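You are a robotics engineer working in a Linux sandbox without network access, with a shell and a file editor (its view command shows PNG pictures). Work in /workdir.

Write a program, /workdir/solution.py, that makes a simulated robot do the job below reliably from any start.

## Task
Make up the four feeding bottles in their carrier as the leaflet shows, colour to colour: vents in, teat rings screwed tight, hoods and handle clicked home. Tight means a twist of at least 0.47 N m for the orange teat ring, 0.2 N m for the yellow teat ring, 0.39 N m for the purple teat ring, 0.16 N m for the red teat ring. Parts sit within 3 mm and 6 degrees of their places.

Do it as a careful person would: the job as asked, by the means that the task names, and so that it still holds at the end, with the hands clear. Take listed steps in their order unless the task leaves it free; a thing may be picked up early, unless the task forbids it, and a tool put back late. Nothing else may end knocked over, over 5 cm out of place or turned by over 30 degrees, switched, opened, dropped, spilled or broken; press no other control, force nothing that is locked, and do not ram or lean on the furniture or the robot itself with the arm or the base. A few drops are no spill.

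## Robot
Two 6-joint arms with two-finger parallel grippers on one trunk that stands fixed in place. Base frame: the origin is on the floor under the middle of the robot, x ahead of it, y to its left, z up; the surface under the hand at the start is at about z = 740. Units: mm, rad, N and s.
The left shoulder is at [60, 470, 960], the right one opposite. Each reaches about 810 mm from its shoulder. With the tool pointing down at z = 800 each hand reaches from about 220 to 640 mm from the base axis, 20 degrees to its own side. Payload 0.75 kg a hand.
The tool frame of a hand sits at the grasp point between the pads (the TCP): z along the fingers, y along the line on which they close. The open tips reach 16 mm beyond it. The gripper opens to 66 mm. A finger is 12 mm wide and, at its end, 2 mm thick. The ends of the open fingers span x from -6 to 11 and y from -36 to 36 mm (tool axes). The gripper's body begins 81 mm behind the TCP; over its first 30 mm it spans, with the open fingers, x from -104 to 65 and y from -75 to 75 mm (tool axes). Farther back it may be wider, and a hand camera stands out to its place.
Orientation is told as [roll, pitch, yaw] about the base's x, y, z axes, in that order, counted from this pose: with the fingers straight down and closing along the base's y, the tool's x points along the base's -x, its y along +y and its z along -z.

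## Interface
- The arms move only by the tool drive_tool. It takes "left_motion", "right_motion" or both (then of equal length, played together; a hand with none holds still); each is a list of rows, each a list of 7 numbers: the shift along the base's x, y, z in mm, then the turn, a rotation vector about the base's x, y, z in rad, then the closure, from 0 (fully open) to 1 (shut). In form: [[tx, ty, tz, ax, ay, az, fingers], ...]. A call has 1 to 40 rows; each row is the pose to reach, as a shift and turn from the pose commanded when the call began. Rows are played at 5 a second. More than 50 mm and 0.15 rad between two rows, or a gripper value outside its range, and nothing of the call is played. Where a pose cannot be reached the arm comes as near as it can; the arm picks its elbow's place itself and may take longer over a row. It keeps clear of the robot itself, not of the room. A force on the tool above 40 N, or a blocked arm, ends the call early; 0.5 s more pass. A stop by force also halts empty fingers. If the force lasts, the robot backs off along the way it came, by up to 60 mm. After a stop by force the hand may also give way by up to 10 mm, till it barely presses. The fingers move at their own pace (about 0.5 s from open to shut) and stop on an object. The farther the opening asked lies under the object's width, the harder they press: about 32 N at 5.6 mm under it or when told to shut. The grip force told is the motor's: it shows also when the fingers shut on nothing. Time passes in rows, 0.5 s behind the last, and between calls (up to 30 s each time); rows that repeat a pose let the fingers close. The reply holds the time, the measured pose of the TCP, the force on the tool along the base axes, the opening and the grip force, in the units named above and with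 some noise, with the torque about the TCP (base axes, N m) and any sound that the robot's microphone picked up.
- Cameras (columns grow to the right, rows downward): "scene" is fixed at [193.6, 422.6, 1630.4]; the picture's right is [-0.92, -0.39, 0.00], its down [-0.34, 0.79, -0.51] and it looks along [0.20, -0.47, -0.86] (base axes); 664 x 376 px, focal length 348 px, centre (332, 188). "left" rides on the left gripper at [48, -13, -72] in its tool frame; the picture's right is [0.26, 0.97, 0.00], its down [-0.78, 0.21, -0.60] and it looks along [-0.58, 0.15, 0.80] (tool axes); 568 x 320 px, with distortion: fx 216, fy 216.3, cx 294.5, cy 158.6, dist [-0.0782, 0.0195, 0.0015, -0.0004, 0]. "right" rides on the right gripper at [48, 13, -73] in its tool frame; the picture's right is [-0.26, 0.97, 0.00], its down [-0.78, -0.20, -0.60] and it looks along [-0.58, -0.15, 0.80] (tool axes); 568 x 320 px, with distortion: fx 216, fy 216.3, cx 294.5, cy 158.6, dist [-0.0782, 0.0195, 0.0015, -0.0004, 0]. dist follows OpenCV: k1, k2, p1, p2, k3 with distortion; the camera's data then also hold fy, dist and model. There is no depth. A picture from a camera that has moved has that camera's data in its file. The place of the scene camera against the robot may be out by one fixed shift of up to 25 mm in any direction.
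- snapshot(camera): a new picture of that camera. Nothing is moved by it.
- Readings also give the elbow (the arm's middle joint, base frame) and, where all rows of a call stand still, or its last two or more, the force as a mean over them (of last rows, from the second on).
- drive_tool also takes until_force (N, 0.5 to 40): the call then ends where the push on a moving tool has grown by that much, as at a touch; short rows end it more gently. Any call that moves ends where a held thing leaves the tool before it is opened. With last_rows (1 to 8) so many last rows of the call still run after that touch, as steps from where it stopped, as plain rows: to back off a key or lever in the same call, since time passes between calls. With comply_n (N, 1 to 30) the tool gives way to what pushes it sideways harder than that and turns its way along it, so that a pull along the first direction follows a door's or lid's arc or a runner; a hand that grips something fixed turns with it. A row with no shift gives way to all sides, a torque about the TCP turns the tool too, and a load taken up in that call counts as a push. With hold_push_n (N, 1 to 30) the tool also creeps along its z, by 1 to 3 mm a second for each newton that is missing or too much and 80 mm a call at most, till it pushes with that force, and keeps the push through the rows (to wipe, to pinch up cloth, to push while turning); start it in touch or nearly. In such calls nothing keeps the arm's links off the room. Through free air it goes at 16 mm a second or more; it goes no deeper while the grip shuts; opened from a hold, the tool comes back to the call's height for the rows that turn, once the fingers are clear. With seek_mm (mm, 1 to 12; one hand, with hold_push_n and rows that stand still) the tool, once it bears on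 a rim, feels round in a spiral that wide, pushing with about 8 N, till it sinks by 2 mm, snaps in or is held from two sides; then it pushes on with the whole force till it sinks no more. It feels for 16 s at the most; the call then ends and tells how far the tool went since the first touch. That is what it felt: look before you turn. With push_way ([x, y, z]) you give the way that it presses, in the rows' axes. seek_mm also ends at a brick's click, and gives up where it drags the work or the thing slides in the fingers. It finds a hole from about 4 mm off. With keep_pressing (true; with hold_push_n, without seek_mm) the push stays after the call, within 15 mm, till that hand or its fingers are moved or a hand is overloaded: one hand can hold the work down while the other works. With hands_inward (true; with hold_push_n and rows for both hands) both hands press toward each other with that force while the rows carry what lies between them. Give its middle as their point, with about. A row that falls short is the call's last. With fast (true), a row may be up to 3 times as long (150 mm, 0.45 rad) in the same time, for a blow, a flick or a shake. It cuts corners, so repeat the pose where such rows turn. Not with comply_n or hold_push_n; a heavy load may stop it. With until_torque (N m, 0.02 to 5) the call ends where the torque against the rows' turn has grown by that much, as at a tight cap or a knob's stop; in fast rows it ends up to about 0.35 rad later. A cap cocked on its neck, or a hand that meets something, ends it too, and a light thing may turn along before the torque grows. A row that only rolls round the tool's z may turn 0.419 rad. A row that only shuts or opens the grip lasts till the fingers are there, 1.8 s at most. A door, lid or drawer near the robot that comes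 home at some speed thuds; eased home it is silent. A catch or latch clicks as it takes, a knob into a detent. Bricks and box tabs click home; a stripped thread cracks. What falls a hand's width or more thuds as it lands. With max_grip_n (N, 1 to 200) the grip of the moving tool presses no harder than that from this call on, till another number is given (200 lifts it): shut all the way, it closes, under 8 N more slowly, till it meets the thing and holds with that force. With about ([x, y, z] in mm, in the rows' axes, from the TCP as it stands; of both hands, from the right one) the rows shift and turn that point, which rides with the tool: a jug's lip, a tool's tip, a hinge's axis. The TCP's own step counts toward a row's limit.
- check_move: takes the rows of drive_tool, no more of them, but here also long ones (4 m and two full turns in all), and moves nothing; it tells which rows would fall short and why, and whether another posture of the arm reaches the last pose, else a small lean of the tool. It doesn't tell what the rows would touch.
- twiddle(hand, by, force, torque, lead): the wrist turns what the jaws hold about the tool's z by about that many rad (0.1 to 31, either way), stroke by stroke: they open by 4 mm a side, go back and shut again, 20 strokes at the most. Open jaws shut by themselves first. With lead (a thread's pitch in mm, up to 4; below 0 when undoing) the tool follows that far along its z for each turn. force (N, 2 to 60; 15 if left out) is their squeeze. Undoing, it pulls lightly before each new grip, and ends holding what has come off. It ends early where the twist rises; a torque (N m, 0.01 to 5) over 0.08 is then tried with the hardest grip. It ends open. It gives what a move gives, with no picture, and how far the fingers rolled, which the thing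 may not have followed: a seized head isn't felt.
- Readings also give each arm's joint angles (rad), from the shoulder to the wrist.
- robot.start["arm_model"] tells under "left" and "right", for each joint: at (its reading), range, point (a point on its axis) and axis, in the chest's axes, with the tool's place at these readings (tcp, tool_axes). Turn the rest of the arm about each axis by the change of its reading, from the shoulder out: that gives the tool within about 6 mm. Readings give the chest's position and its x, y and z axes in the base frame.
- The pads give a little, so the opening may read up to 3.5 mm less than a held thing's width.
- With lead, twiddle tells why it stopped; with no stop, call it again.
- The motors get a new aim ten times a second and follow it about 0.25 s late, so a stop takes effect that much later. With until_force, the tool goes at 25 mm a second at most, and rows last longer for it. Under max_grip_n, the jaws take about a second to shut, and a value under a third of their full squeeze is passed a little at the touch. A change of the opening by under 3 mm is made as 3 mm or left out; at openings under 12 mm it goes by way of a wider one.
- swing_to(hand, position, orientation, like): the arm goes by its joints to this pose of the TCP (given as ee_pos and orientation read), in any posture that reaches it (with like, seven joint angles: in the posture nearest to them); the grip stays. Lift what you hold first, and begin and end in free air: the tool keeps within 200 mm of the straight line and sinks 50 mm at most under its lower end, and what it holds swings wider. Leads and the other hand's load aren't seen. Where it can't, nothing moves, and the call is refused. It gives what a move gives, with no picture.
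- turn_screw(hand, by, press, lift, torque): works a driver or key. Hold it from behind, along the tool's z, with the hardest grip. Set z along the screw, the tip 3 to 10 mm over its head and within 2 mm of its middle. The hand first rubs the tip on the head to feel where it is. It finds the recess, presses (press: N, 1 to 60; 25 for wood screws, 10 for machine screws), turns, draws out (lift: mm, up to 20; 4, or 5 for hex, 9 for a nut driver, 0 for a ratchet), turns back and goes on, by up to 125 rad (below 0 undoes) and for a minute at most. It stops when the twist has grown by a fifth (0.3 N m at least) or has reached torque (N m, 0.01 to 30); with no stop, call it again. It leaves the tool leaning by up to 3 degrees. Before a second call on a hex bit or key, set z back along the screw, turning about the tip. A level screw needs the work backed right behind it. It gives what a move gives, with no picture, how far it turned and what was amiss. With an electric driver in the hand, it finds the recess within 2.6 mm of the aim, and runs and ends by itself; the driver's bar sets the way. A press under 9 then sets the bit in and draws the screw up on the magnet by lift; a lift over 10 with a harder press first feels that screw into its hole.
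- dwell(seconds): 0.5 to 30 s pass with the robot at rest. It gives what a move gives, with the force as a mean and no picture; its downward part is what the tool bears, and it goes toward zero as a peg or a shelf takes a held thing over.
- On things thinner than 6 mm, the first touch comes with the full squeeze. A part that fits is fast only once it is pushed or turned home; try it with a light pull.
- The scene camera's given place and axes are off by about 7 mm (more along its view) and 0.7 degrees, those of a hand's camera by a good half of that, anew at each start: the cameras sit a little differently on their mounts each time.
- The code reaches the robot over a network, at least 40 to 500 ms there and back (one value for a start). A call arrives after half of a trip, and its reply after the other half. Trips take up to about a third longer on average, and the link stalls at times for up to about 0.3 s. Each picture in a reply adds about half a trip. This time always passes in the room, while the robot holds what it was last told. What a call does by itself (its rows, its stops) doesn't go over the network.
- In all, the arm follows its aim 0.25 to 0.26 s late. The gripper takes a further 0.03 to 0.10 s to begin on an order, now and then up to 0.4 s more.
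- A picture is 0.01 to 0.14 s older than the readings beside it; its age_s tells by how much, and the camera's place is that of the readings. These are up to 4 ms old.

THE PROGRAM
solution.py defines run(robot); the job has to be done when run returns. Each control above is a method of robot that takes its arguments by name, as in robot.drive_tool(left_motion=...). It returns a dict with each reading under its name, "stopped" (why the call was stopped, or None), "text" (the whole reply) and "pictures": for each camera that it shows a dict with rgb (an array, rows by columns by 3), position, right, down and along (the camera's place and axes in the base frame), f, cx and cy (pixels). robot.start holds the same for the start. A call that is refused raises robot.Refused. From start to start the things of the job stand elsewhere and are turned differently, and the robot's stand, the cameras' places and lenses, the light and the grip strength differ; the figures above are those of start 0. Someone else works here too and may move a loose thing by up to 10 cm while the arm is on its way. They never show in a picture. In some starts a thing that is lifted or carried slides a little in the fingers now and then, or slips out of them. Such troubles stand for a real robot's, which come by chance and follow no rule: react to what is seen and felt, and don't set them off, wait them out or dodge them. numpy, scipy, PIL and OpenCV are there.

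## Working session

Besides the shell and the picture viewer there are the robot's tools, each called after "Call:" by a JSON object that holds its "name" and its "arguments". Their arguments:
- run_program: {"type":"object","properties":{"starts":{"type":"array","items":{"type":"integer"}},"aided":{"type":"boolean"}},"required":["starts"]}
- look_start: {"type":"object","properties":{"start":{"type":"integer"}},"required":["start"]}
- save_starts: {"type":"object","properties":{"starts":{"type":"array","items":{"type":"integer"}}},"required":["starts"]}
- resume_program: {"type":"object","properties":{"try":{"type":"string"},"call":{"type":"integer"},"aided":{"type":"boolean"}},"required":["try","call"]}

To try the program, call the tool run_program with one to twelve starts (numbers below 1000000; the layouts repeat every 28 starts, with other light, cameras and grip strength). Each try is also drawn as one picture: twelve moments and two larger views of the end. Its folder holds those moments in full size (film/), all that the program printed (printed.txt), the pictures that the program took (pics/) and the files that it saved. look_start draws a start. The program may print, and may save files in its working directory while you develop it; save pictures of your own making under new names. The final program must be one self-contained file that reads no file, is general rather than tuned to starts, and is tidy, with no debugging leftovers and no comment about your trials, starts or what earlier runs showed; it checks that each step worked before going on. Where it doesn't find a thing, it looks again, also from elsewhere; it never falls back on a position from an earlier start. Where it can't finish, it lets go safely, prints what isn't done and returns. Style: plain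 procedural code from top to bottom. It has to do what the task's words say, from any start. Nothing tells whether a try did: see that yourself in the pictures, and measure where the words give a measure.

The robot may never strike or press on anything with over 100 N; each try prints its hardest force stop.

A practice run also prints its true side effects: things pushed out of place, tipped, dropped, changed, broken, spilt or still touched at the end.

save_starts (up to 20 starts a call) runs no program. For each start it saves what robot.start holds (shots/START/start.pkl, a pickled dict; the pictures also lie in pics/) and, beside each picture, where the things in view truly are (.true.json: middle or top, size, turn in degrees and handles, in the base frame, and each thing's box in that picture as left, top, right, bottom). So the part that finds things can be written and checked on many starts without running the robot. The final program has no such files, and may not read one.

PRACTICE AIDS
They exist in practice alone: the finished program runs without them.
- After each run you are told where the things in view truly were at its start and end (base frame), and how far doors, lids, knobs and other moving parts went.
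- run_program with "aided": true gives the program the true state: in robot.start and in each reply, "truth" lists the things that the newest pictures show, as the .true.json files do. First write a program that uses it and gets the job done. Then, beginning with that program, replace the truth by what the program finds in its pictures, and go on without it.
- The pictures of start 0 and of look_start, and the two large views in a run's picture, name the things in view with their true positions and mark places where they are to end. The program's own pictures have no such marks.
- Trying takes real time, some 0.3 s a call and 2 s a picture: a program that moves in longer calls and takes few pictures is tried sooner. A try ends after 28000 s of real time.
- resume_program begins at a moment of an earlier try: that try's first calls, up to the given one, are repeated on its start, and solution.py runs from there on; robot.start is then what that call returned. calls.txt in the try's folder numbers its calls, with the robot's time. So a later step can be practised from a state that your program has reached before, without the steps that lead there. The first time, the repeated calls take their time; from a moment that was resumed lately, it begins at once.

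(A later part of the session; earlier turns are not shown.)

```bash
cd /workdir; cat dev/p9_job.py
```

```text
# ---------------------------------------------------------------- the job

VENT_SEAT = frame((0, 0, 41.5))
RING_SEAT = frame((0, 0, 99))
HOOD_SEAT = frame((0, 0, 13))
HANDLE_SEAT = frame((0, 0, 6))
TWISTS = {'orange': 0.47, 'yellow': 0.2, 'purple': 0.39, 'red': 0.16}
ROLL = 2.8


def socket_seat(colour):
    return frame((*SOCKETS[colour], 6))


def far_first():
    return sorted(COLOURS, key=lambda colour: -norm((where(the('carrier')) @ socket_seat(colour))[:3, 3] - S['left']['shoulder']))


def part_on(thing, kind):
    return next((t for t in riders(thing) if t['kind'] == kind), None)


def seat_bottle(colour):
    bottle = the('bottle', colour)
    return bottle['on'] is the('carrier') or bring(bottle, the('carrier'), socket_seat(colour))


def fit_vent(colour):
    bottle = the('bottle', colour)
    for _ in range(3):
        if part_on(bottle, 'vent'):
            break
        loose = lambda: [t for t in things('vent') if not isinstance(t['on'], dict) and not t['lost']]
        if not search(loose, where(the('tray', 'left'))[:3, 3]):
            break
        onward = leaving_costs('left', loose()[0], where(bottle) @ VENT_SEAT)
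        costs = [(grip_costs('left', t, where(t)) + np.minimum(onward, 50)).min() - 100 * (t['on'] is not None) for t in loose()]
        bring(loose()[np.argmin(costs)], bottle, VENT_SEAT)
    return part_on(bottle, 'vent') is not None


def first_grip(thing, only):
    """Costs that allow nothing but the first of a thing's grips, and that with one hand."""
    shape = grip_poses(thing).shape[:2]
    return lambda hand: np.where((np.arange(shape[0])[:, None] == 0) & (hand == only), np.zeros(shape), np.inf)


def ring_posture(bottle_pose, hold, height, roll):
    """The right arm's posture that has the ring in line with the bottle at a height over its foot; hold is the ring's pose in the hand."""
    T = bottle_pose @ frame(UP * height) @ inverse(hold)
    for _ in range(2):
        q = joints_for('right', T, 1)
        T = bottle_pose @ frame(R=rot_z(-S['right']['sign'] * (roll - q[..., 5]))) @ np.linalg.inv(bottle_pose) @ T
    return joints_for('right', T, 1)


def station(bottle, hold):
    """The left arm's posture that holds the bottle low and where the right hand can turn the ring on it."""
    x, y, z, turn = (a.ravel() for a in np.meshgrid(np.arange(260, 500, 20), np.arange(-240, 121, 30), TRAY + np.array([25, 55, 100, 150, 190]), np.arange(-0.9, 0.91, 0.3)))
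    here = where(bottle)
    azimuth = np.arctan2(y - S['left']['shoulder'][1], x - S['left']['shoulder'][0]) + turn
    along = tool('left')[:3, 2]
    poses = frame(np.c_[x, y, z], rot_z(azimuth - np.arctan2(along[1], along[0])) @ swing(here[:3, 2], UP) @ here[:3, :3])
    left, cost = postures('left', (poses @ inverse(bottle['pose']))[:, None])
    right = [ring_posture(poses, hold, height, 0.0) for height in (95, 150)]
    front = apply(inverse(S['desk']), poses[:, :3, 3])[:, 0]
    cost = cost + 0.5 * (strain(right[0]) + strain(right[1])) + (z - TRAY) / 60 + 3 * ramp(front, -70, -150)
    solids = solids_of([t for t in S['things'] if root_of(t)['on'] is None])
    order = np.argsort(cost)[:np.isfinite(cost).sum()]
    for some in np.array_split(order, len(order) // 40 + 1):
        gap = clearance('left', left[some, 0], S['left']['opening'], solids, load_balls('left'))
        for roll in np.arange(-2.8, 2.9, 0.7):
            gap = np.minimum(gap, clearance('right', right[0][some] + (0, 0, 0, 0, 0, roll), OPEN, solids))
        if (gap > 15).any():
            return left[some[gap > 15][0], 0]
    return None


def ring_height(bottle, hold):
    return (inverse(where(bottle)) @ tool('right') @ hold)[2, 3]


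def turn_ring(axis, hold, heights, roll, step=0.14, **options):
    """Rolls the right wrist to an angle, round a fixed axis and from one height on it to another."""
    start = S['right']['q'][5]
    shares = np.linspace(0, 1, 2 + int(abs(roll - start) / step))[1:]
    path = [ring_posture(axis, hold, np.interp(s, (0, 1), heights), start + s * (roll - start)) for s in shares]
    r = follow('right', path, free=False, **options)
    brief('right', 'roll %.2f rel %s' % (S['right']['q'][5], (inverse(where(held_by('left'))) @ tool('right') @ hold)[:3, 3]))
    return r


def set_ring_on(bottle, ring):
    """Brings the ring down over the bottle's neck. Gives the bottle's pose before they touched."""
    for _ in range(4):
        over = true_tool('right', ring_posture(where(bottle), ring['pose'], 150, -ROLL))
        if not travel('right', joints_for('right', shifted(over, -30 * over[:3, 0]), 1)):
            return None
        loosen(bottle, IN_HAND * 0.7)
        loosen(ring, IN_HAND * 0.3)
        look('right')
        look('left')
        move('right', over, true_tool('right', ring_posture(where(bottle), ring['pose'], 126, -ROLL)), step=15)
        look('left')
        look('right')
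        if not (holding('left') and holding('right')):
            return None
        axis = where(bottle)
        for _ in range(5):
            goal = true_tool('right', ring_posture(axis, ring['pose'], 124, -ROLL))
            if norm(twist(tool('right'), goal)[:2]) < 1.1:
                break
            move('right', goal)
        say('off', twist(tool('right'), goal))
        move('right', true_tool('right', ring_posture(axis, ring['pose'], 101, -ROLL)), step=4, free=False)
        brief('right', 'landed %s' % (inverse(where(bottle)) @ where(ring))[:3, 3])
        if ring_height(bottle, ring['pose']) < 112:
            return axis
        move('right', shifted(tool('right'), 30 * UP))
    return None


def release_ring(bottle, ring, hold):
    height = ring_height(bottle, hold)
    moved = (tool('right') @ hold)[:3, 3] - apply(where(bottle), UP * height)
    put(bottle, 'left', shifted(where(bottle), moved * ramp(norm(moved), 2, 5)), IN_HAND * (1 + norm(moved) / 8))
    lean_on('right', ring_posture(S['axis'], hold, height, S['right']['q'][5]), np.zeros(3), 1)
    set_grip('right', OPEN, max_grip_n=200)
    put(ring, bottle, where(bottle) @ frame(UP * height), np.array([0.3, 0.3, 1.5, 1.0, 1.0, 0]))
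    look('right')
    look('left')
    say('ring', height, ring['pose'][:3, 3], ring['pose'][:3, 2] * 57)


def regrip_ring(bottle, ring, force):
    hold = inverse(grip_poses(ring)[0, 0])
    drive('right', [np.r_[command('right')[:5], -ROLL]])
    look('right')
    S['axis'] = where(bottle)
    goal = true_tool('right', ring_posture(S['axis'], hold, ring['pose'][2, 3] - 3, -ROLL))
    settle('right', goal, 1.5)
    say('regrip off', twist(tool('right'), goal))
    set_grip('right', 0, max_grip_n=force)
    return hold @ frame(UP * 3)


def tighten(bottle, ring):
    for _ in range(3):
        hold = regrip_ring(bottle, ring, 8)
        h = ring_height(bottle, hold)
        if not turn_ring(S['axis'], hold, (h - 3, h - 6), ROLL, until_torque=0.07):
            break
        release_ring(bottle, ring, hold)
    checkpoint('snug')
    drive('right', [command('right')] * 3, max_grip_n=200)
    brief('right', 'full grip')
    for k in range(14):
        aim = command('right') + (0, 0, 0, 0, 0, 0.025)
        drive('right', [aim] * 3)
        brief('right', 'cmd %.3f q %.3f left %s' % (aim[5], S['reply']['right_joint angles'][6], S['reply']['left_torque']))
    for k in range(6):
        aim = command('right') - (0, 0, 0, 0, 0, 0.015)
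        drive('right', [aim] * 3)
        brief('right', 'cmd %.3f q %.3f left %s' % (aim[5], S['reply']['right_joint angles'][6], S['reply']['left_torque']))
    release_ring(bottle, ring, hold)
    move('right', backed(tool('right'), 75))
    return True


def screw_ring(colour):
    bottle, ring = the('bottle', colour), the('ring', colour)
    if not (take(bottle, first_grip(bottle, 'left')) and take(ring, first_grip(ring, 'right'))):
        return False
    left = station(bottle, ring['pose'])
    if left is None or not (make_room('left', left[None]) and travel('left', left)):
        return False
    checkpoint('station')
    return screw_on(colour)


def screw_on(colour):
    bottle, ring = the('bottle', colour), the('ring', colour)
    S['axis'] = set_ring_on(bottle, ring)
    if S['axis'] is None:
        return False
    turn_ring(S['axis'], ring['pose'], (97, 95), ROLL, until_torque=0.25)
    release_ring(bottle, ring, ring['pose'])
    tighten(bottle, ring)
    put(ring, bottle, where(bottle) @ RING_SEAT, standing(0.5))
    rest('right')
    return bring(bottle, the('carrier'), socket_seat(colour))


def press(thing, height):
    """Presses on a thing's top with the shut fingertips until it clicks."""
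    azimuth, tilt, flip = (a.ravel() for a in np.meshgrid(AZIMUTHS[::2], np.radians(np.arange(0, 61, 10)), (0, 1)))
    R = tool_axes(azimuth, tilt, flip)
    corner = np.where(tilt == 0, 3.4, np.where(flip, -1.6, 8.4))
    tools = frame(UP * height - corner[:, None] * R[..., 0] - 16.3 * R[..., 2], R)
    options = {hand: rate(hand, thing, where(thing), shifted(tools, 4 * UP), 0, 0) for hand in HANDS}
    cost, hand, k = best_grip({hand: cost + 2 * tilt + 0.2 * np.abs(q[:, 0] - S[hand]['q']).sum(1) for hand, (cost, q) in options.items()})
    lines = options[hand][1][k]
    if not (np.isfinite(cost) and make_room(hand, lines[[0, 3]]) and travel(hand, lines[2])):
        return False
    look(hand)
    set_opening(hand, 0)
    move(hand, shifted(where(thing) @ tools[k], 8 * UP))
    settle(hand, shifted(where(thing) @ tools[k], 8 * UP), 1.0, 2)
    q = joints_for(hand, where(thing) @ tools[k], S[hand]['q'][4])
    S['clicked'] = False
    for force in (4, 8, 12, 16, 20, 25, 30, 36):
        done = lean_on(hand, q, -force * UP)
        brief(hand, 'press %d tilt %.1f %s' % (force, tilt[k], twist(where(thing) @ tools[k], tool(hand))[:3]))
        if S['clicked'] or not done:
            break
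    lean_on(hand, q, 0 * UP)
    move(hand, shifted(tool(hand), 15 * UP), backed(shifted(tool(hand), 15 * UP), 45))
    set_grip(hand, OPEN)
    loosen(thing, np.array([0.5, 0.5, 2.0, 1.0, 1.0, 0]))
    look(hand)
    look(OTHER[hand])
    say('pressed', thing['pose'][:3, 3], thing['pose'][:3, 2] * 57)
    return S['clicked']


def click_hood(colour):
    hood = the('hood', colour)
    return bring(hood, the('ring', colour), HOOD_SEAT) and press(hood, 48)


def click_handle():
    handle = the('handle')
    return bring(handle, the('carrier'), HANDLE_SEAT) and press(handle, 194)
```

```bash
cd /workdir; cat dev/p5_plan.py dev/p6_motion.py
```

```text
# ---------------------------------------------------------------- room to move

# Balls (x, y, z, radius) in the tool's axes; a finger's y counts from its pad.
FINGER = np.array([(0, 1.2, 14.5, 2), (6.5, 1.2, 14.5, 2), (-1.5, 2.5, 8, 3), (7, 2.5, 8, 3), (-2.5, 4.5, 0, 4.8), (7, 4.5, 0, 4.8),
                   (-4.5, 7.5, -10, 7), (8, 7.5, -10, 7), (-7, 11, -22, 9), (10, 11, -22, 9), (-11, 15, -36, 11), (13, 15, -36, 11),
                   (-13, 16, -52, 13), (14, 16, -52, 13)])
PALM = np.array([(x, y, -87, 20) for x in (-8, 8) for y in range(-60, 61, 24)]
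                + [(x, y, z, 17) for x, z in ((-96.5, -110.8), (-78.3, -119.2)) for y in (-10, 10)]
                + [(-52, 0, -120, 16), (-18, 0, -118, 27), (5, 0, -120, 27), (0, 0, -155, 31), (0, 0, -185, 33), (0, 0, -205, 34)])
LENS = np.array([(53, 15, -81, 15), (35, 10, -87, 10)])
LEVERS = np.array([450, 450, 400, 150, 200, 110])
AZIMUTHS = np.radians(np.arange(0, 360, 5))
BACK = 60.0


def solids_of(some):
    rows = [np.zeros((0, 9))]
    for thing in some:
        T = where(thing)
        rows.append(np.c_[apply(T, thing['bulk'][:, :3]), thing['bulk'][:, 3:6] @ T[:3, :3].T, thing['bulk'][:, 6:]])
    return np.concatenate(rows)


def load_balls(hand):
    """Balls, in the tool's axes, that line what the hand holds."""
    balls = [np.zeros((0, 4))]
    for row in solids_of(family(held_by(hand)) if held_by(hand) else []):
        axes, r = swing(UP, row[3:6]), min(row[6], 8.0)
        around = [heading(a) * (row[6] - r) for a in np.arange(0, 6.28, 0.785 if row[6] > 10 else 7)]
        along = np.linspace(-1, 1, 2 + int(row[7] / 12)) * max(row[7] - 0.7 * r, 0)
        X = np.array([row[:3] + axes @ (out + UP * z) for out in around for z in along])
        balls.append(np.c_[apply(inverse(tool(hand)), X), np.full(len(X), r)])
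    return np.concatenate(balls)


def arm_balls(hand, q, opening, load=np.zeros((0, 4))):
    """The balls of the fingers, the hand, its load and the forearm for a list of postures."""
    fingers = FINGER + np.broadcast_to(opening, len(q))[:, None, None] * np.array([0, 0.5, 0, 0])
    rigid = np.concatenate([PALM, LENS * (1, np.sign(S[hand]['mount'][1, 3]), 1, 1), load])
    balls = np.concatenate([fingers, fingers * (1, -1, 1, 1), np.broadcast_to(rigid, (len(q), *rigid.shape))], 1)
    T = true_tool(hand, q)
    balls[..., :3] = balls[..., :3] @ T[:, :3, :3].transpose(0, 2, 1) + T[:, None, :3, 3]
    elbow, wrist, _ = links(hand, q)
    forearm = wrist[:, None] + np.linspace(0.13, 1, 7)[:, None] * (elbow - wrist)[:, None]
    return np.concatenate([balls, np.concatenate([forearm, np.full((len(q), 7, 1), 35.0)], 2)], 1)


def arm_solids(hand, more=None):
    """The room that an arm takes up now and, with some to spare, in more postures."""
    balls = arm_balls(hand, S[hand]['q'][None], S[hand]['opening'])[0]
    if more is not None:
        balls = np.concatenate([balls, *arm_balls(hand, np.array(more), OPEN) + (0, 0, 0, 25)])
    return np.c_[balls[:, :3], np.tile((0, 0, 1, 0, 0), (len(balls), 1)), balls[:, 3]]


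def solids_but(thing=None):
    return solids_of([t for t in S['things'] if thing is None or not among(t, family(thing))])


def clearance(hand, q, opening, solids, load=np.zeros((0, 4))):
    """For each posture: the least gap to the solids, the table, the leaflet, what may lie beside the trays, and the robot's plate."""
    balls = arm_balls(hand, q, opening, load)
    X, r = balls[..., :3].reshape(-1, 3), balls[..., 3].ravel()
    if 'desk' in S:
        x, y, z = apply(inverse(S['desk']), X).T
        gap = np.minimum.reduce([z, 0.85 * (170 + 0.6 * z - x), np.maximum.reduce([480 - np.abs(y), z - 110, -200 - x])]) - r
    else:
        gap = X[:, 2] - TRAY - 200 - r
    gap = np.minimum(gap, np.maximum(X[:, 0] - 205, X[:, 2] - 818) - r)
    reach = np.hypot(solids[:, 6], solids[:, 7]) + solids[:, 8] + 30
    for row, size in zip(solids, reach):
        near = np.nonzero((np.abs(X[:, 0] - row[0]) < size + r) & (np.abs(X[:, 1] - row[1]) < size + r) & (np.abs(X[:, 2] - row[2]) < size + r))[0]
        if len(near):
            d = X[near] - row[:3]
            along = d @ row[3:6]
            a, b = np.sqrt(np.maximum((d * d).sum(1) - along ** 2, 0)) - row[6], np.abs(along) - row[7]
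            distance = np.hypot(np.maximum(a, 0), np.maximum(b, 0)) + np.minimum(np.maximum(a, b), 0) - row[8] - r[near]
            gap[near] = np.minimum(gap[near], distance)
    return np.minimum(gap.reshape(len(q), -1).min(1), 30)


def strain(q):
    """How awkward a posture is; infinite where it leaves no room for corrections."""
    _, shoulder, elbow, forearm, wrist, roll = np.moveaxis(q, -1, 0)
    good = (shoulder < 1.15) & (elbow > 0.55) & (elbow < 2.85) & (np.abs(forearm) < 2.6) & (np.abs(roll) < 2.8)
    good &= (wrist > -1.7) & (wrist < 2.08) & (np.abs(wrist) > 0.25)
    return np.where(good, 2 * ramp(elbow, 0.9, 0.5) + ramp(np.abs(wrist), 0.6, 0.2) + 0.15 * forearm ** 2 + 0.05 * roll ** 2, np.inf)


def postures(hand, lines):
    """For lines of tool poses: the joint angles along each on the better side of the wrist, and the strain."""
    q = np.array([joints_for(hand, lines, side) for side in (1, -1)])
    cost = np.where(np.abs(q - q[:, :, :1]).max((2, 3)) < 0.9, strain(q).max(2), np.inf)
    return q[cost.argmin(0), np.arange(len(lines))], cost.min(0)


def backed(T, by):
    return shifted(T, -by * T[..., :3, 2])


def lift_for(thing, pose):
    """How far a thing at this pose has to rise to be free of what it stands in."""
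    if pose[2, 2] < 0.9:
        return 45.0
    rows = solids_but(thing)
    around = (np.abs(rows[:, 5]) > 0.9) & (np.linalg.norm(rows[:, :2] - pose[:2, 3], axis=1) < rows[:, 6] + 3)
    return max([25.0, *(rows[around, 2] + rows[around, 7] - pose[2, 3] + 12)])


def rate(hand, thing, pose, tools, wide, width):
    """The cost of taking or leaving a thing at a pose, for each tool pose (in its axes), and the postures of its lines."""
    T, lift = pose @ tools, lift_for(thing, pose)
    lines = np.stack([backed(T, BACK * k / 3) for k in range(4)] + [shifted(T, UP * lift * k / 3) for k in (1, 2, 3)], 1)
    q, cost = postures(hand, lines)
    wide, width = np.broadcast_to(wide, len(T)), np.broadcast_to(width, len(T))
    actual = thing['on'], thing['pose']
    thing['on'], thing['pose'] = None, pose
    with_it, without = solids_but(), solids_but(thing)
    thing['on'], thing['pose'] = actual
    gap = np.full(len(T), 30.0)
    for k in range(7):
        good = np.nonzero(np.isfinite(cost) & (gap > 0.3))[0]
        if len(good):
            here = clearance(hand, q[good, k], wide[good] if k < 4 else width[good], with_it if k < 4 else without)
            gap[good] = np.minimum(gap[good], here)
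    return np.where(gap > 0.3, cost + 8 * np.exp(-np.maximum(gap, 0) / 3), np.inf), q


def legs(a, b):
    """Postures from a to b, such that no other joint moves while the wrist passes its straight position."""
    if a[4] * b[4] > 0:
        return [b]
    middle = a + (b - a) * a[4] / (a[4] - b[4])
    return [np.r_[middle[:4], np.copysign(0.25, q[4]), middle[5]] for q in (a, b)] + [b]


def route(hand, goal):
    """Postures through which the arm gets to the goal without touching anything; None if there are none."""
    start, held = S[hand]['q'], held_by(hand)
    solids, load = np.concatenate([solids_but(held), arm_solids(OTHER[hand])]), load_balls(hand)
    opening = S[hand]['opening'] if held else max(S[hand]['opening'], OPEN * (1 - S[hand]['closure']))
    ends = np.array([start, goal])
    given = clearance(hand, ends, opening, solids, load) - 1.5
    axis = held['pose'][:3, 2] if held else UP
    level = min(true_tool(hand, ends)[:, 2, :3] @ axis) - 0.35 if held and held['kind'] == 'bottle' else -2
    nodes = [start, goal]
    for q in ends:
        T = true_tool(hand, q)
        inward = unit((S[hand]['shoulder'] - T[:3, 3]) * (1, 1, 0))
        for rise, back in ((50, 0), (100, 0), (170, 0), (80, 50), (170, 80), (260, 120)):
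            nodes.append(joints_for(hand, shifted(T, UP * rise + inward * back), q[4]))
    nodes += [joints_for(hand, grasp_pose(S[hand]['shoulder'] + 330 * heading(S[hand]['sign'] * q[0]) + UP * 130, S[hand]['sign'] * q[0], 0.3), 1)
              for q in ends]
    nodes = nodes[:2] + [q for q in nodes[2:] if np.isfinite(strain(q))]

    def is_free(a, b, margin):
        stops = [a] + legs(a, b)
        q = np.concatenate([np.linspace(a, b, 2 + int(norm((b - a) * LEVERS) / 18)) for a, b in zip(stops, stops[1:])])
        need = np.minimum(margin, (given + 0.2 * np.linalg.norm((q[:, None] - ends) * LEVERS, axis=2)).min(1))
        return (clearance(hand, q, opening, solids, load) >= need).all() and (true_tool(hand, q)[:, 2, :3] @ axis >= level).all()

    random = np.random.default_rng(0)
    for margin, extra in ((20, 0), (18, 25), (10, 25), (4, 0)):
        more = [nodes[random.integers(len(nodes))] + random.normal(0, 0.35, 6) * (0.5, 0.5, 0.7, 1.5, 1, 2) for _ in range(4 * extra)]
        nodes += [q for q in more if np.isfinite(strain(q)) and clearance(hand, q[None], opening, solids, load)[0] > margin][:extra]
        wrists = np.array(nodes)[:, 4]
        lengths = np.linalg.norm((np.array(nodes)[:, None] - nodes) * LEVERS, axis=2) + 60 + 200 * (np.outer(wrists, wrists) < 0)
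        checked = set()
        for _ in range(90):
            distance, before = dijkstra(lengths, indices=1, return_predecessors=True)
            if not np.isfinite(distance[0]):
                break
            path = [0]
            while path[-1] != 1:
                path.append(before[path[-1]])
            for a, b in zip(path, path[1:]):
                if (a, b) not in checked and not is_free(nodes[a], nodes[b], margin):
                    lengths[a, b] = lengths[b, a] = np.inf
                    break
                checked.add((a, b))
            else:
                return [q for a, b in zip(path, path[1:]) for q in legs(nodes[a], nodes[b])]
    return None


def tool_axes(azimuth, tilt, flip=0):
    """The fingers close level; they point down and, by tilt, toward the azimuth. The camera is behind unless flipped."""
    return rot_z(azimuth) @ rot_y(-np.asarray(tilt)) @ DOWN_TOOL @ rot_z(np.pi * np.asarray(flip))


def grasp_pose(point, azimuth, tilt):
    return frame(point, tool_axes(azimuth, tilt))


def viewpoint(hand, target, distance, direction, others=None):
    """A posture from which the camera has the target in the open part of its picture, about along the direction."""
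    azimuth, tilt, flip = (a.ravel() for a in np.meshgrid(AZIMUTHS[::3], np.radians(np.arange(-30, 81, 10)), (0, 1)))
    R, mount = tool_axes(azimuth, tilt, flip), S[hand]['mount']
    ray = mount[:3, :3] @ unit((0, -0.36, 1))
    solids = np.concatenate([solids_but(held_by(hand)), arm_solids(OTHER[hand], others)])
    for scale in (1, 1.25, 1.55):
        q, cost = postures(hand, frame(target - R @ (mount[:3, 3] + scale * distance * ray), R)[:, None])
        q = q[:, 0]
        cost = cost + 6 * np.arccos(np.clip(R @ ray @ unit(direction), -1, 1)) + 0.3 * np.abs(q - S[hand]['q']).sum(1)
        order = np.argsort(cost)[:min(60, np.isfinite(cost).sum())]
        free = order[clearance(hand, q[order], OPEN, solids, load_balls(hand)) > 25] if len(order) else order
        if len(free):
            return q[free[0]]
    return None


# ---------------------------------------------------------------- moving

STIFFNESS = np.array([43.0, 250.0, 230.0, 40.0, 40.0, 10.0])


def sag(hand, q):
    """How far gravity pulls each joint from its command."""
    upper, fore = np.sin(q[1] + S[hand]['bend']), np.sin(q[1] + q[2])
    out, side, _ = rot_z(-S[hand]['sign'] * q[0]) @ forward(hand, q)[:3, 2]
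    return np.array([0, 17.5 * upper + 9.3 * fore + 5.1 * out, 10.4 * fore + 3 * out, 12 * side * fore * S[hand]['sign'], 5 * out, 0]) / 1000


def slack(hand, q):
    """How far friction lets each joint stand behind its command."""
    return np.array([0.0062, 0.004 + 0.44 * abs(sag(hand, q)[1]), 0.0092, 0.0033, 0.003, 0.0048])


def give(hand, q, force):
    """The lead of the command at which the tool presses with a force."""
    here = forward(hand, q)[:3, 3]
    return np.array([(forward(hand, q + step)[:3, 3] - here) @ force for step in np.eye(6) * 1e-3]) / STIFFNESS


def between(A, B, share):
    return nudged(A, twist(A, B) * share)


def track(hand, waypoints, step):
    """Joint readings, one set for each row, that lead the true tool along straight lines through the waypoints."""
    A, path = tool(hand), [S[hand]['q']]
    for B in waypoints:
        d = twist(A, B)
        n = int(max(1, np.ceil(norm(d[:3]) / step), np.ceil(norm(d[3:]) * CRAD / 0.12)))
        for k in range(1, n + 1):
            path.append(joints_for(hand, between(A, B, k / n), path[-1][4]))
        A = B
    return path[1:]


def aims_for(hand, path):
    """The commands that make the joints follow a path: each leads its joint by the slack."""
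    q, aims = S[hand]['q'], []
    lag = np.clip(S[hand]['lag'], -1.6 * slack(hand, q), 1.6 * slack(hand, q))
    for target in path:
        way = np.where(np.abs(target - q) > 0.0012, np.sign(target - q), 0)
        near = np.abs(target - S[hand]['q']) < 0.012
        lag = np.where(way != 0, way * np.maximum(0.9 * slack(hand, target), way * lag * near), lag)
        q = np.where(way != 0, target, q)
        aims.append(q + lag - sag(hand, q))
    return aims


def command(hand):
    arm = S[hand]
    return arm['q'] + arm['lag'] - sag(hand, arm['q'])


def paced(hand, aims):
    """The aims with as many put between them as the rows' limits ask for."""
    rows = [command(hand)]
    for aim in aims:
        start, n = rows[-1], 1
        while True:
            steps = start + np.linspace(0, 1, n + 1)[:, None] * (aim - start)
            poses = forward(hand, steps)
            d = np.array([twist(A, B) for A, B in zip(poses, poses[1:])])
            only_rolls = np.abs(aim - start)[:5].max() < 1e-6
            if np.linalg.norm(d[:, :3], axis=1).max() < 48 and np.linalg.norm(d[:, 3:], axis=1).max() < (40 if only_rolls else 14.5):
                break
            n += 1
        rows.extend(steps[1:])
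    return rows[1:]


def order(control, hand, aim, /, **arguments):
    """Sends a call that leaves a hand's joints commanded to an aim. Tells whether it ran to its end."""
    commands = {OTHER[hand]: command(OTHER[hand]), hand: aim}
    try:
        reply = take_readings(getattr(S['robot'], control)(**arguments))
    except S['robot'].Refused:
        return False
    S['clicked'] |= 'click' in reply['text']
    done = not reply['stopped'] and 'out of reach' not in reply['text']
    for h in HANDS:
        known = h != hand or (done and aim is not None)
        S[h]['lag'] = commands[h] - S[h]['q'] + sag(h, S[h]['q']) if known else np.zeros(6)
    return done


def drive(hand, aims, **options):
    aims = paced(hand, aims)
    for part in (aims[k:k + 40] for k in range(0, len(aims), 40)):
        now = forward(hand, command(hand))
        rows = [[*map(float, twist(now, forward(hand, q)) * np.repeat([1, CRAD], 3)), S[hand]['closure']] for q in part]
        if not order('drive_tool', hand, part[-1], **{hand + '_motion': rows}, **options):
            return False
    return True


def swing_wrist(hand, q):
    aim = q - sag(hand, q)
    T = forward(hand, aim)
    return order('swing_to', hand, aim, hand=hand, position=T[:3, 3].tolist(), like=np.insert(aim, 2, 0).tolist(),
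                 orientation=Rotation.from_matrix(T[:3, :3] @ DOWN_TOOL).as_euler('xyz').tolist())


def follow(hand, path, free=True, **options):
    """Leads the joints through postures. In free air each joint that moved is known to trail by its slack."""
    arm = S[hand]
    last = path[-1] - ([arm['q']] + path)[-2]
    done = drive(hand, aims_for(hand, path + path[-1:]), **options)
    if free and done:
        arm['lag'] += 0.4 * (np.abs(last) > 0.006) * (np.sign(last) * slack(hand, arm['q']) - arm['lag'])
    return done


def move(hand, *waypoints, step=25.0, **options):
    path = track(hand, waypoints, step)
    limits = S[hand]['limits']
    if np.abs(np.diff([S[hand]['q']] + path, axis=0)).max() > 0.7:
        return False
    return follow(hand, [np.clip(q, limits[:, 0] + (0.03, 0.03, 0.25, 0.03, 0.03, 0.03), limits[:, 1] - 0.03) for q in path], **options)


def settle(hand, T, within=0.8, tries=3):
    for _ in range(tries):
        d = twist(tool(hand), T)
        if (norm(d[:3]) < within and norm(d[3:]) < within) or not move(hand, T):
            break


def set_opening(hand, opening):
    """The opening that the fingers take with the next move."""
    S[hand]['closure'] = float(np.clip(1 - opening / OPEN, 0, 1))


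def set_grip(hand, opening, **options):
    set_opening(hand, opening)
    return drive(hand, [command(hand)], **options)


def travel(hand, goal):
    """Takes the arm to a posture on a free way."""
    for _ in range(8):
        path = None if goal is None else route(hand, goal)
        if path is None:
            return False
        start = S[hand]['q']
        while path:
            n = next((k for k, q in enumerate(path) if q[4] * S[hand]['q'][4] < 0), len(path))
            done = follow(hand, [q for q in path[:n] for _ in range(2)][:-1]) if n else swing_wrist(hand, path[0])
            if S['reply']['stopped']:
                return False
            if not done or np.abs(S[hand]['q'] - path[max(n - 1, 0)]).max() > 0.15:
                break
            path = path[max(n, 1):]
        else:
            return True
        if norm(S[hand]['q'] - start) < 0.05:
            break
    return False


def lean_on(hand, q, force, rows=3):
    """Presses with a force on what the tool touches in posture q."""
    start = command(hand)
    aim = q - sag(hand, q) + give(hand, q, force)
    return drive(hand, [start + (aim - start) * min(k / rows, 1) for k in range(1, rows + 3)])


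def outward(hand, point):
    d = point - S[hand]['shoulder']
    return np.arctan2(d[1], d[0])


def view_from(hand, target, distance, turn=0.0, lean=0.5, others=None):
    """Looks at a point from a distance; the sight line leans away from the shoulder and is turned about the vertical."""
    direction = heading(outward(hand, target) + turn) * np.sin(lean) - UP * np.cos(lean)
    arrived = travel(hand, viewpoint(hand, np.asarray(target, float), distance, direction, others))
    if arrived:
        look(hand)
    return arrived
```

```bash
cd /workdir; cat dev/p7_survey.py dev/p8_carry.py
```

```text
# ---------------------------------------------------------------- getting to know the table

def begin(robot):
    start = robot.start
    S.clear()
    S.update(robot=robot, things=[], clicked=False, P=np.diag(np.tile(ARM_SIGMA, 2) ** 2))
    for hand in HANDS:
        S[hand] = make_arm(start, hand)
        S[hand]['mount'] = inverse(read_pose(start, hand)) @ picture_pose(start['pictures'][hand])
    take_readings(start)


def middle_of(kinds, otherwise):
    places = [where(t)[:3, 3] for kind in kinds for t in things(kind) if not t['lost']]
    return np.r_[np.mean(places, 0)[:2] if places else otherwise, TRAY + 30]


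def missing(kinds):
    return [kind for colour in COLOURS + (None,) for kind in wanted_kinds(colour) if kind in kinds]


def add_tray(side, kinds):
    """Lays a tray under the rows of parts that stand on it."""
    rows = [np.array([where(t)[:3, 3] for t in things(kind)]) for kind in kinds]
    along = np.linalg.svd(np.concatenate([row - row.mean(0) for row in rows]))[2][0]
    R = rot_z(np.arctan2(-along[0] * np.sign(along[1]), abs(along[1])))
    middle = np.mean([row.mean(0) - R[:, 0] * ROWS[kind] for row, kind in zip(rows, kinds)], 0)
    return add_thing('tray', side, frame((*middle[:2], TRAY), R), np.zeros(6))


def survey():
    """Finds the parts, and with them the errors of both arms."""
    groups = {'left': ('bottle', 'vent'), 'right': ('ring', 'hood', 'handle')}
    for sweep in range(4):
        for hand in HANDS[::-1]:
            side = S[hand]['shoulder'][1] / abs(S[hand]['shoulder'][1])
            if sweep and not missing(groups[hand] + ('socket',)):
                continue
            wander = np.random.default_rng(sweep).uniform(-1, 1, 3) * (sweep > 0)
            for kinds, y, turn, lean in ((groups[hand], 280, 0.0, 0.4), (groups[hand], 280, 0.8, 0.55), (groups[hand], 280, -0.8, 0.3),
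                                         (('carrier',), 20, -0.4, 0.5), (('carrier',), 20, 0.5, 0.8), (groups[hand], 280, 0.2, 0.75)):
                target = middle_of(kinds, (450, side * y + 20)) + 60 * wander * (1, 1, 0)
                view_from(hand, target, 360, side * turn + wander[2], lean)
        if not missing(set(RESTS) - {'vent'}):
            break
    else:
        return False
    trays = [where(add_tray('left', ('bottle',))), where(add_tray('right', ('ring', 'hood')))]
    across = trays[0][:3, 3] - trays[1][:3, 3]
    S['desk'] = frame((*where(the('carrier'))[:2, 3], TRAY), rot_z(np.arctan2(-across[0], across[1]) + 0.05))
    return True


def nearer_hand(point):
    return min(HANDS, key=lambda hand: norm(S[hand]['shoulder'] - point))


def rest(hand):
    """Takes a hand up and to its own side."""
    shoulder = S[hand]['shoulder']
    inward = -0.35 * np.sign(shoulder[1])
    return travel(hand, joints_for(hand, grasp_pose(shoulder + 290 * heading(inward) + UP * 110, inward, 0.25), 1))


def search(found, near):
    """Looks round a point and then over the whole table, till found() says that it is enough."""
    sweep = [apply(S['desk'], (x, y, 20)) for x in (-20, 130, -110) for y in (0, 220, -220, 440, -440)]
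    stops = [(near, turn, lean) for turn, lean in ((0, 0.3), (1.0, 0.6), (-1.0, 0.6))]
    stops += [(point, turn, 0.35) for turn in (0, 1.2) for point in sorted(sweep, key=lambda p: norm(p - near))]
    for point, turn, lean in stops:
        if found():
            break
        hand = nearer_hand(point)
        if norm(tool(OTHER[hand])[:3, 3] - point) < 300:
            rest(OTHER[hand])
        view_from(hand, np.r_[point[:2], TRAY + 40], 320, turn, lean)
    return found()


# ---------------------------------------------------------------- taking and placing

# Grips: height on the thing's axis, depth beyond the TCP, width there, opening beforehand, tilts of the hand in degrees.
GRIPS = {'bottle': [(74, 3, 49.6, 66, [88]), (106, 10, 36, 58, range(0, 61, 10)), (70, 4, 49.6, 66, range(0, 61, 15))],
         'capped': [(74, 3, 49.6, 66, [88]), (106, 10, 47, 66, range(0, 61, 10)), (70, 4, 49.6, 66, range(30, 61, 15))],
         'vent': [(73, 8, 35.8, 52, range(0, 101, 10))],
         'ring': [(7, 12, 47, 64, range(0, 101, 10))],
         'hood': [(14, 8, 45, 60, range(0, 131, 10))],
         'handle': [(187, 8, 16, 40, range(0, 71, 10)), (100, 5, 14, 40, [75, 90])]}
LEEWAY = {'bottle': (3.5, 4, 0), 'vent': (3.5, 7, 0), 'ring': (3, 5, 0), 'hood': (3, 8, 6), 'handle': (5, 6, 6)}


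def grips_of(thing):
    """Rows of: height, depth, width, opening, tilt, flip."""
    kind = 'capped' if thing['kind'] == 'bottle' and any(t['kind'] == 'ring' for t in riders(thing)) else thing['kind']
    return np.array([(*grip[:4], np.radians(tilt), flip) for grip in GRIPS[kind] for tilt in grip[4] for flip in (0, 1) if tilt or not flip])


def grip_poses(thing):
    """The tool's pose in the thing's axes, for each grip and azimuth."""
    height, depth, _, _, tilt, flip = grips_of(thing).T[..., None]
    R = tool_axes(AZIMUTHS, tilt, flip)
    pad = 0.0 if thing['kind'] == 'ring' else 3.0
    return frame(UP * height[..., None] - pad * R[..., 0] - depth[..., None] * R[..., 2], R)


def grip_costs(hand, thing, pose):
    """The cost of taking or leaving the thing at a pose, for each grip and azimuth."""
    grips, tools = grips_of(thing), grip_poses(thing)
    if norm(pose[:3, 3] - S[hand]['shoulder']) > 900:
        return np.full(tools.shape[:2], np.inf)
    wide, width = (np.repeat(grips[:, k], len(AZIMUTHS)) for k in (3, 2))
    cost = rate(hand, thing, pose, tools.reshape(-1, 4, 4), wide, width)[0].reshape(tools.shape[:2])
    T = pose @ tools
    cost = cost + 0.8 * np.arccos(np.clip(-T[..., 2, 2], -1, 1)) + 12 * np.abs(T[..., 2, 1]) * (pose[2, 2] < 0.9)
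    if thing['kind'] == 'handle':
        cost[(grips[:, :1] > 180) & (np.abs(np.sin(AZIMUTHS)) > 0.01)] = np.inf
    return cost


def leaving_costs(hand, thing, pose):
    """The same for a place where the thing may be turned as suits the arm."""
    cost = grip_costs(hand, thing, pose)
    if thing['kind'] == 'handle':
        return np.minimum(cost, np.roll(cost, len(AZIMUTHS) // 2, 1))
    return np.broadcast_to(cost.min(1, keepdims=True), cost.shape)


def spots_for(thing):
    """Free places where a thing can stand while it is gripped anew."""
    spots = []
    for tray in things('tray'):
        if thing['kind'] in ('vent', 'handle'):
            places = PEGS[tray['colour']] if (tray['colour'] == 'left') == (thing['kind'] == 'vent') else []
        else:
            places = [(x, y) for x in ((50, 0) if tray['colour'] == 'left' else (-62, 15)) for y in (-99, -66, 0, 66, 99)]
        spots += [shifted(where(tray), where(tray)[:3, :2] @ xy) for xy in places]
    rows = solids_of([t for t in S['things'] if t['kind'] != 'tray' and not among(t, family(thing))])
    size = np.where(np.abs(rows[:, 5]) > 0.9, rows[:, 6], np.hypot(rows[:, 6], rows[:, 7]))
    return [T for T in spots if (np.linalg.norm(rows[:, :2] - T[:2, 3], axis=1) > size + thing['bulk'][:, 6].max() + 6).all()]


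def holding(hand):
    """Whether the fingers still have the thing; if not, it counts as lost below the hand."""
    thing = held_by(hand)
    if thing is not None and S[hand]['opening'] < thing['width'] - 7:
        pose = where(thing)
        put(thing, None, frame((*pose[:2, 3], TRAY)), standing(30))
        thing['lost'] = True
    return held_by(hand) is not None


def make_room(hand, lines, watch=None):
    """Takes the other arm out of the way of these postures, if need be to where it can watch a point."""
    other = OTHER[hand]
    clear = clearance(other, S[other]['q'][None], OPEN, arm_solids(hand, lines))[0] > 5
    if watch is None or held_by(other):
        return clear or rest(other)
    Y = apply(inverse(true_camera(other, S[other]['q'])), watch)
    if clear and norm(Y) < 480 and abs(Y[0]) < 0.6 * Y[2] and -0.62 < Y[1] / Y[2] < -0.15:
        return True
    return view_from(other, watch, 370, 0.0, 0.95, lines) or clear or rest(other)


def pick(hand, thing, grip, azimuth):
    """Takes a thing with one of its grips and lifts it free."""
    height, _, width, wide = grips_of(thing)[grip, :4]
    G = grip_poses(thing)[grip, azimuth]
    planned = where(thing)
    lines = rate(hand, thing, planned, G[None], wide, width)[1][0]
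    set_opening(hand, wide)
    if not (make_room(hand, lines[[0, 3, 6]]) and travel(hand, lines[3])):
        return False
    for back in (BACK, 22):
        loosen(thing, doubt(thing, 3 if back == BACK else 1))
        look(hand)
        if thing['lost'] or norm(twist(planned @ G, where(thing) @ G)[:3]) > 12:
            move(hand, backed(tool(hand), BACK - back))
            return False
        T = backed(where(thing) @ G, 22 * (back == BACK))
        if not move(hand, T, step=20):
            return False
        settle(hand, T, 1.0, 2)
    lift, before = lift_for(thing, where(thing)), where(thing)
    set_grip(hand, 0)
    if abs(S[hand]['opening'] - width + 1.5) > 5:
        set_grip(hand, wide)
        move(hand, backed(tool(hand), BACK))
        loosen(thing, doubt(thing, 10))
        look(hand)
        return False
    pose = inverse(tool(hand)) @ before
    point, axis = apply(pose, UP * height), pose[:3, 2]
    R = swing(axis, axis * (1, 0, 1)) @ pose[:3, :3]
    if thing['on'] is not None:
        loosen(root_of(thing), doubt(root_of(thing), 1.5))
    put(thing, hand, tool(hand) @ frame(point * (1, 0, 1) - R[:, 2] * height, R), IN_HAND * 0.6)
    thing.update(grip=(grip, azimuth), width=width, wide=wide)
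    move(hand, shifted(tool(hand), UP * lift), step=12)
    if holding(hand):
        look(hand)
    return holding(hand)


def root_of(thing):
    return root_of(thing['on']) if isinstance(thing['on'], dict) else thing


def let_go(hand, on, pose, sigma):
    thing = held_by(hand)
    set_grip(hand, thing['wide'])
    put(thing, on, pose, sigma)
    move(hand, backed(tool(hand), BACK), step=15)


def hover(hand, on, seat):
    """Brings the held thing over its seat. Gives the tool's pose as a function of the thing's height over the seat."""
    thing, goal = held_by(hand), base_pose(on) @ seat
    turns = frame(R=rot_z(np.array([0, np.pi]) if thing['kind'] == 'handle' else AZIMUTHS))
    cost, lines = rate(hand, thing, goal, turns @ inverse(thing['pose']), thing['wide'], thing['width'])
    k = (cost + 0.2 * np.abs(lines[:, 0] - S[hand]['q']).sum(1)).argmin()
    if np.isfinite(cost[k]) and make_room(hand, lines[k, [0, 3, 6]], on and goal[:3, 3] + UP * 50):
        if travel(hand, lines[k, 6]) and holding(hand):
            return lambda height: shifted(base_pose(on) @ seat @ turns[k], UP * height) @ inverse(thing['pose'])
    return None


def aim_at(hand, aim, height, on):
    """Looks with both hands and sets the held thing right at a height over its seat."""
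    thing = held_by(hand)
    loosen(thing, IN_HAND * 0.7)
    loosen(root_of(on), doubt(root_of(on), 1.5))
    for _ in range(3):
        look(OTHER[hand])
        look(hand)
        off = twist(tool(hand), aim(height))
        if root_of(on)['lost'] or not holding(hand) or norm(off[:3]) > 30:
            return False
        settle(hand, aim(height))
        if norm(off[:2]) < 3 and norm(off[3:5]) < 2:
            break
    return holding(hand)


def lower(hand, aim, height, step=6):
    """Lowers the held thing; tells whether it got there."""
    moved = move(hand, aim(height), step=step, free=False)
    return moved and tool(hand)[2, 3] - aim(height)[2, 3] < 4.5


def place(hand, on, seat):
    """Puts the held thing on a seat, which is given in the axes of the thing that it goes on, or on a free spot."""
    thing = held_by(hand)
    entry = lift_for(thing, base_pose(on) @ seat) - 12
    last = {'vent': 9.0, 'hood': 4.0, 'handle': 4.0}.get(thing['kind'], -0.5) if on else -0.5
    aim = hover(hand, on, seat)
    if aim is None:
        return False
    for _ in range(3):
        if on is None:
            look(hand)
            settle(hand, aim(entry + 6), 1.2, 2)
        elif not aim_at(hand, aim, entry + 7, on):
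            return False
        if lower(hand, aim, max(entry - 9, last)) and holding(hand) and lower(hand, aim, last, 10):
            if not holding(hand):
                return False
            settle(hand, aim(last), 1.5, 1)
            pose = where(thing)
            pose = frame((*pose[:2, 3], seat[2, 3]), swing(pose[:3, 2], UP) @ pose[:3, :3]) if on is None else aim(0) @ thing['pose']
            let_go(hand, on, pose, standing(2) if on is None else np.array([1.0, 1.0, 2.0, 2.0, 2.0, 0]))
            if on is not None:
                loosen(root_of(on), doubt(root_of(on), 1.5))
            return True
        move(hand, aim(entry + 10), step=12)
        if not holding(hand):
            return False
    return False


def best_grip(costs):
    """The cost, hand, grip and azimuth of the cheapest entry."""
    return min(((cost.min(), hand, *np.unravel_index(cost.argmin(), cost.shape)) for hand, cost in costs.items()), key=lambda o: o[0])


def best_detour(thing, first, wanted):
    """The cheapest way by a spot: its cost, the first hand, grip and azimuth, and the spot."""
    best = (np.inf,)
    hands = [hand for hand in HANDS if np.isfinite(first[hand]).any() or np.isfinite(wanted[hand]).any()]
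    for spot in spots_for(thing):
        there = {hand: leaving_costs(hand, thing, spot) for hand in hands}
        onward = best_grip({hand: there[hand] + wanted[hand] for hand in hands})[0]
        cost, *how = best_grip({hand: there[hand] + first[hand] for hand in hands})
        best = min(best, (cost + onward + 3, *how, spot), key=lambda o: o[0])
    return best


def take(thing, wanted):
    """Gets a thing into a hand with a grip for which wanted(hand) tells a finite cost; gives that hand."""
    refused = {hand: np.zeros(grip_poses(thing).shape[:2]) for hand in HANDS}
    for _ in range(8):
        if thing['on'] in HANDS:
            holding(thing['on'])
        if thing['lost'] and not search(lambda: not thing['lost'], where(thing)[:3, 3]):
            return None
        onward = {hand: wanted(hand) for hand in HANDS}
        if thing['on'] in HANDS:
            first = {hand: refused[hand] + np.inf for hand in HANDS}
            first[thing['on']][thing['grip']] = 0
        else:
            first = {hand: grip_costs(hand, thing, where(thing)) + refused[hand] + (np.inf if held_by(hand) else 0) for hand in HANDS}
        plan = (*best_grip({hand: first[hand] + onward[hand] for hand in HANDS}), None)
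        if plan[0] > 9 and not (thing['on'] in HANDS and np.isfinite(plan[0])):
            plan = min(plan, best_detour(thing, first, onward), key=lambda o: o[0])
        if not np.isfinite(plan[0]):
            return None
        _, hand, grip, azimuth, spot = plan
        if thing['on'] != hand and not pick(hand, thing, grip, azimuth):
            refused[hand][grip, np.arange(azimuth - 2, azimuth + 3) % len(AZIMUTHS)] += 1
        elif spot is None:
            return hand
        elif place(hand, None, spot):
            look(hand)
    return None


def confirm(thing, seat, hand):
    """Looks whether a thing sits on its seat; if not, it counts as loose."""
    seen = 0
    for k, (viewer, turn) in enumerate(((hand, None), (OTHER[hand], None), (hand, 0.0), (hand, 1.0), (hand, -1.0))):
        if turn is None:
            look(viewer)
        elif not view_from(viewer, apply(where(thing), UP * thing['bulk'][-1, 2]), 220, turn, 0.7):
            continue
        seen += thing['support'] > 0.5
        if seen and k > 0:
            break
    shift, tilt, proud = LEEWAY[thing['kind']]
    top = UP * thing['bulk'][-1, 2]
    if seen and norm((apply(thing['pose'], top) - apply(seat, top))[:2]) < shift + 1.5 and -shift < thing['pose'][2, 3] - seat[2, 3] < shift + proud \
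            and np.degrees(angle(thing['pose'][:3, 2], seat[:3, 2])) < tilt:
        pose = frame(seat[:3, 3] + UP * np.clip(thing['pose'][2, 3] - seat[2, 3], 0, proud), swing(thing['pose'][:3, 2], seat[:3, 2]) @ thing['pose'][:3, :3])
        put(thing, thing['on'], base_pose(thing['on']) @ pose, standing(0.7))
        return True
    put(thing, None, where(thing), np.array([4, 4, 3, 5, 5, 0]))
    thing['lost'] = not seen
    return False


def bring(thing, on, seat):
    """Takes a thing from wherever it is and seats it."""
    for _ in range(5):
        if root_of(on)['lost'] and not search(lambda: not root_of(on)['lost'], where(on)[:3, 3]):
            return False
        hand = take(thing, lambda hand: leaving_costs(hand, thing, where(on) @ seat))
        if hand is None:
            return False
        if place(hand, on, seat) and confirm(thing, seat, hand):
            return True
    return False
```

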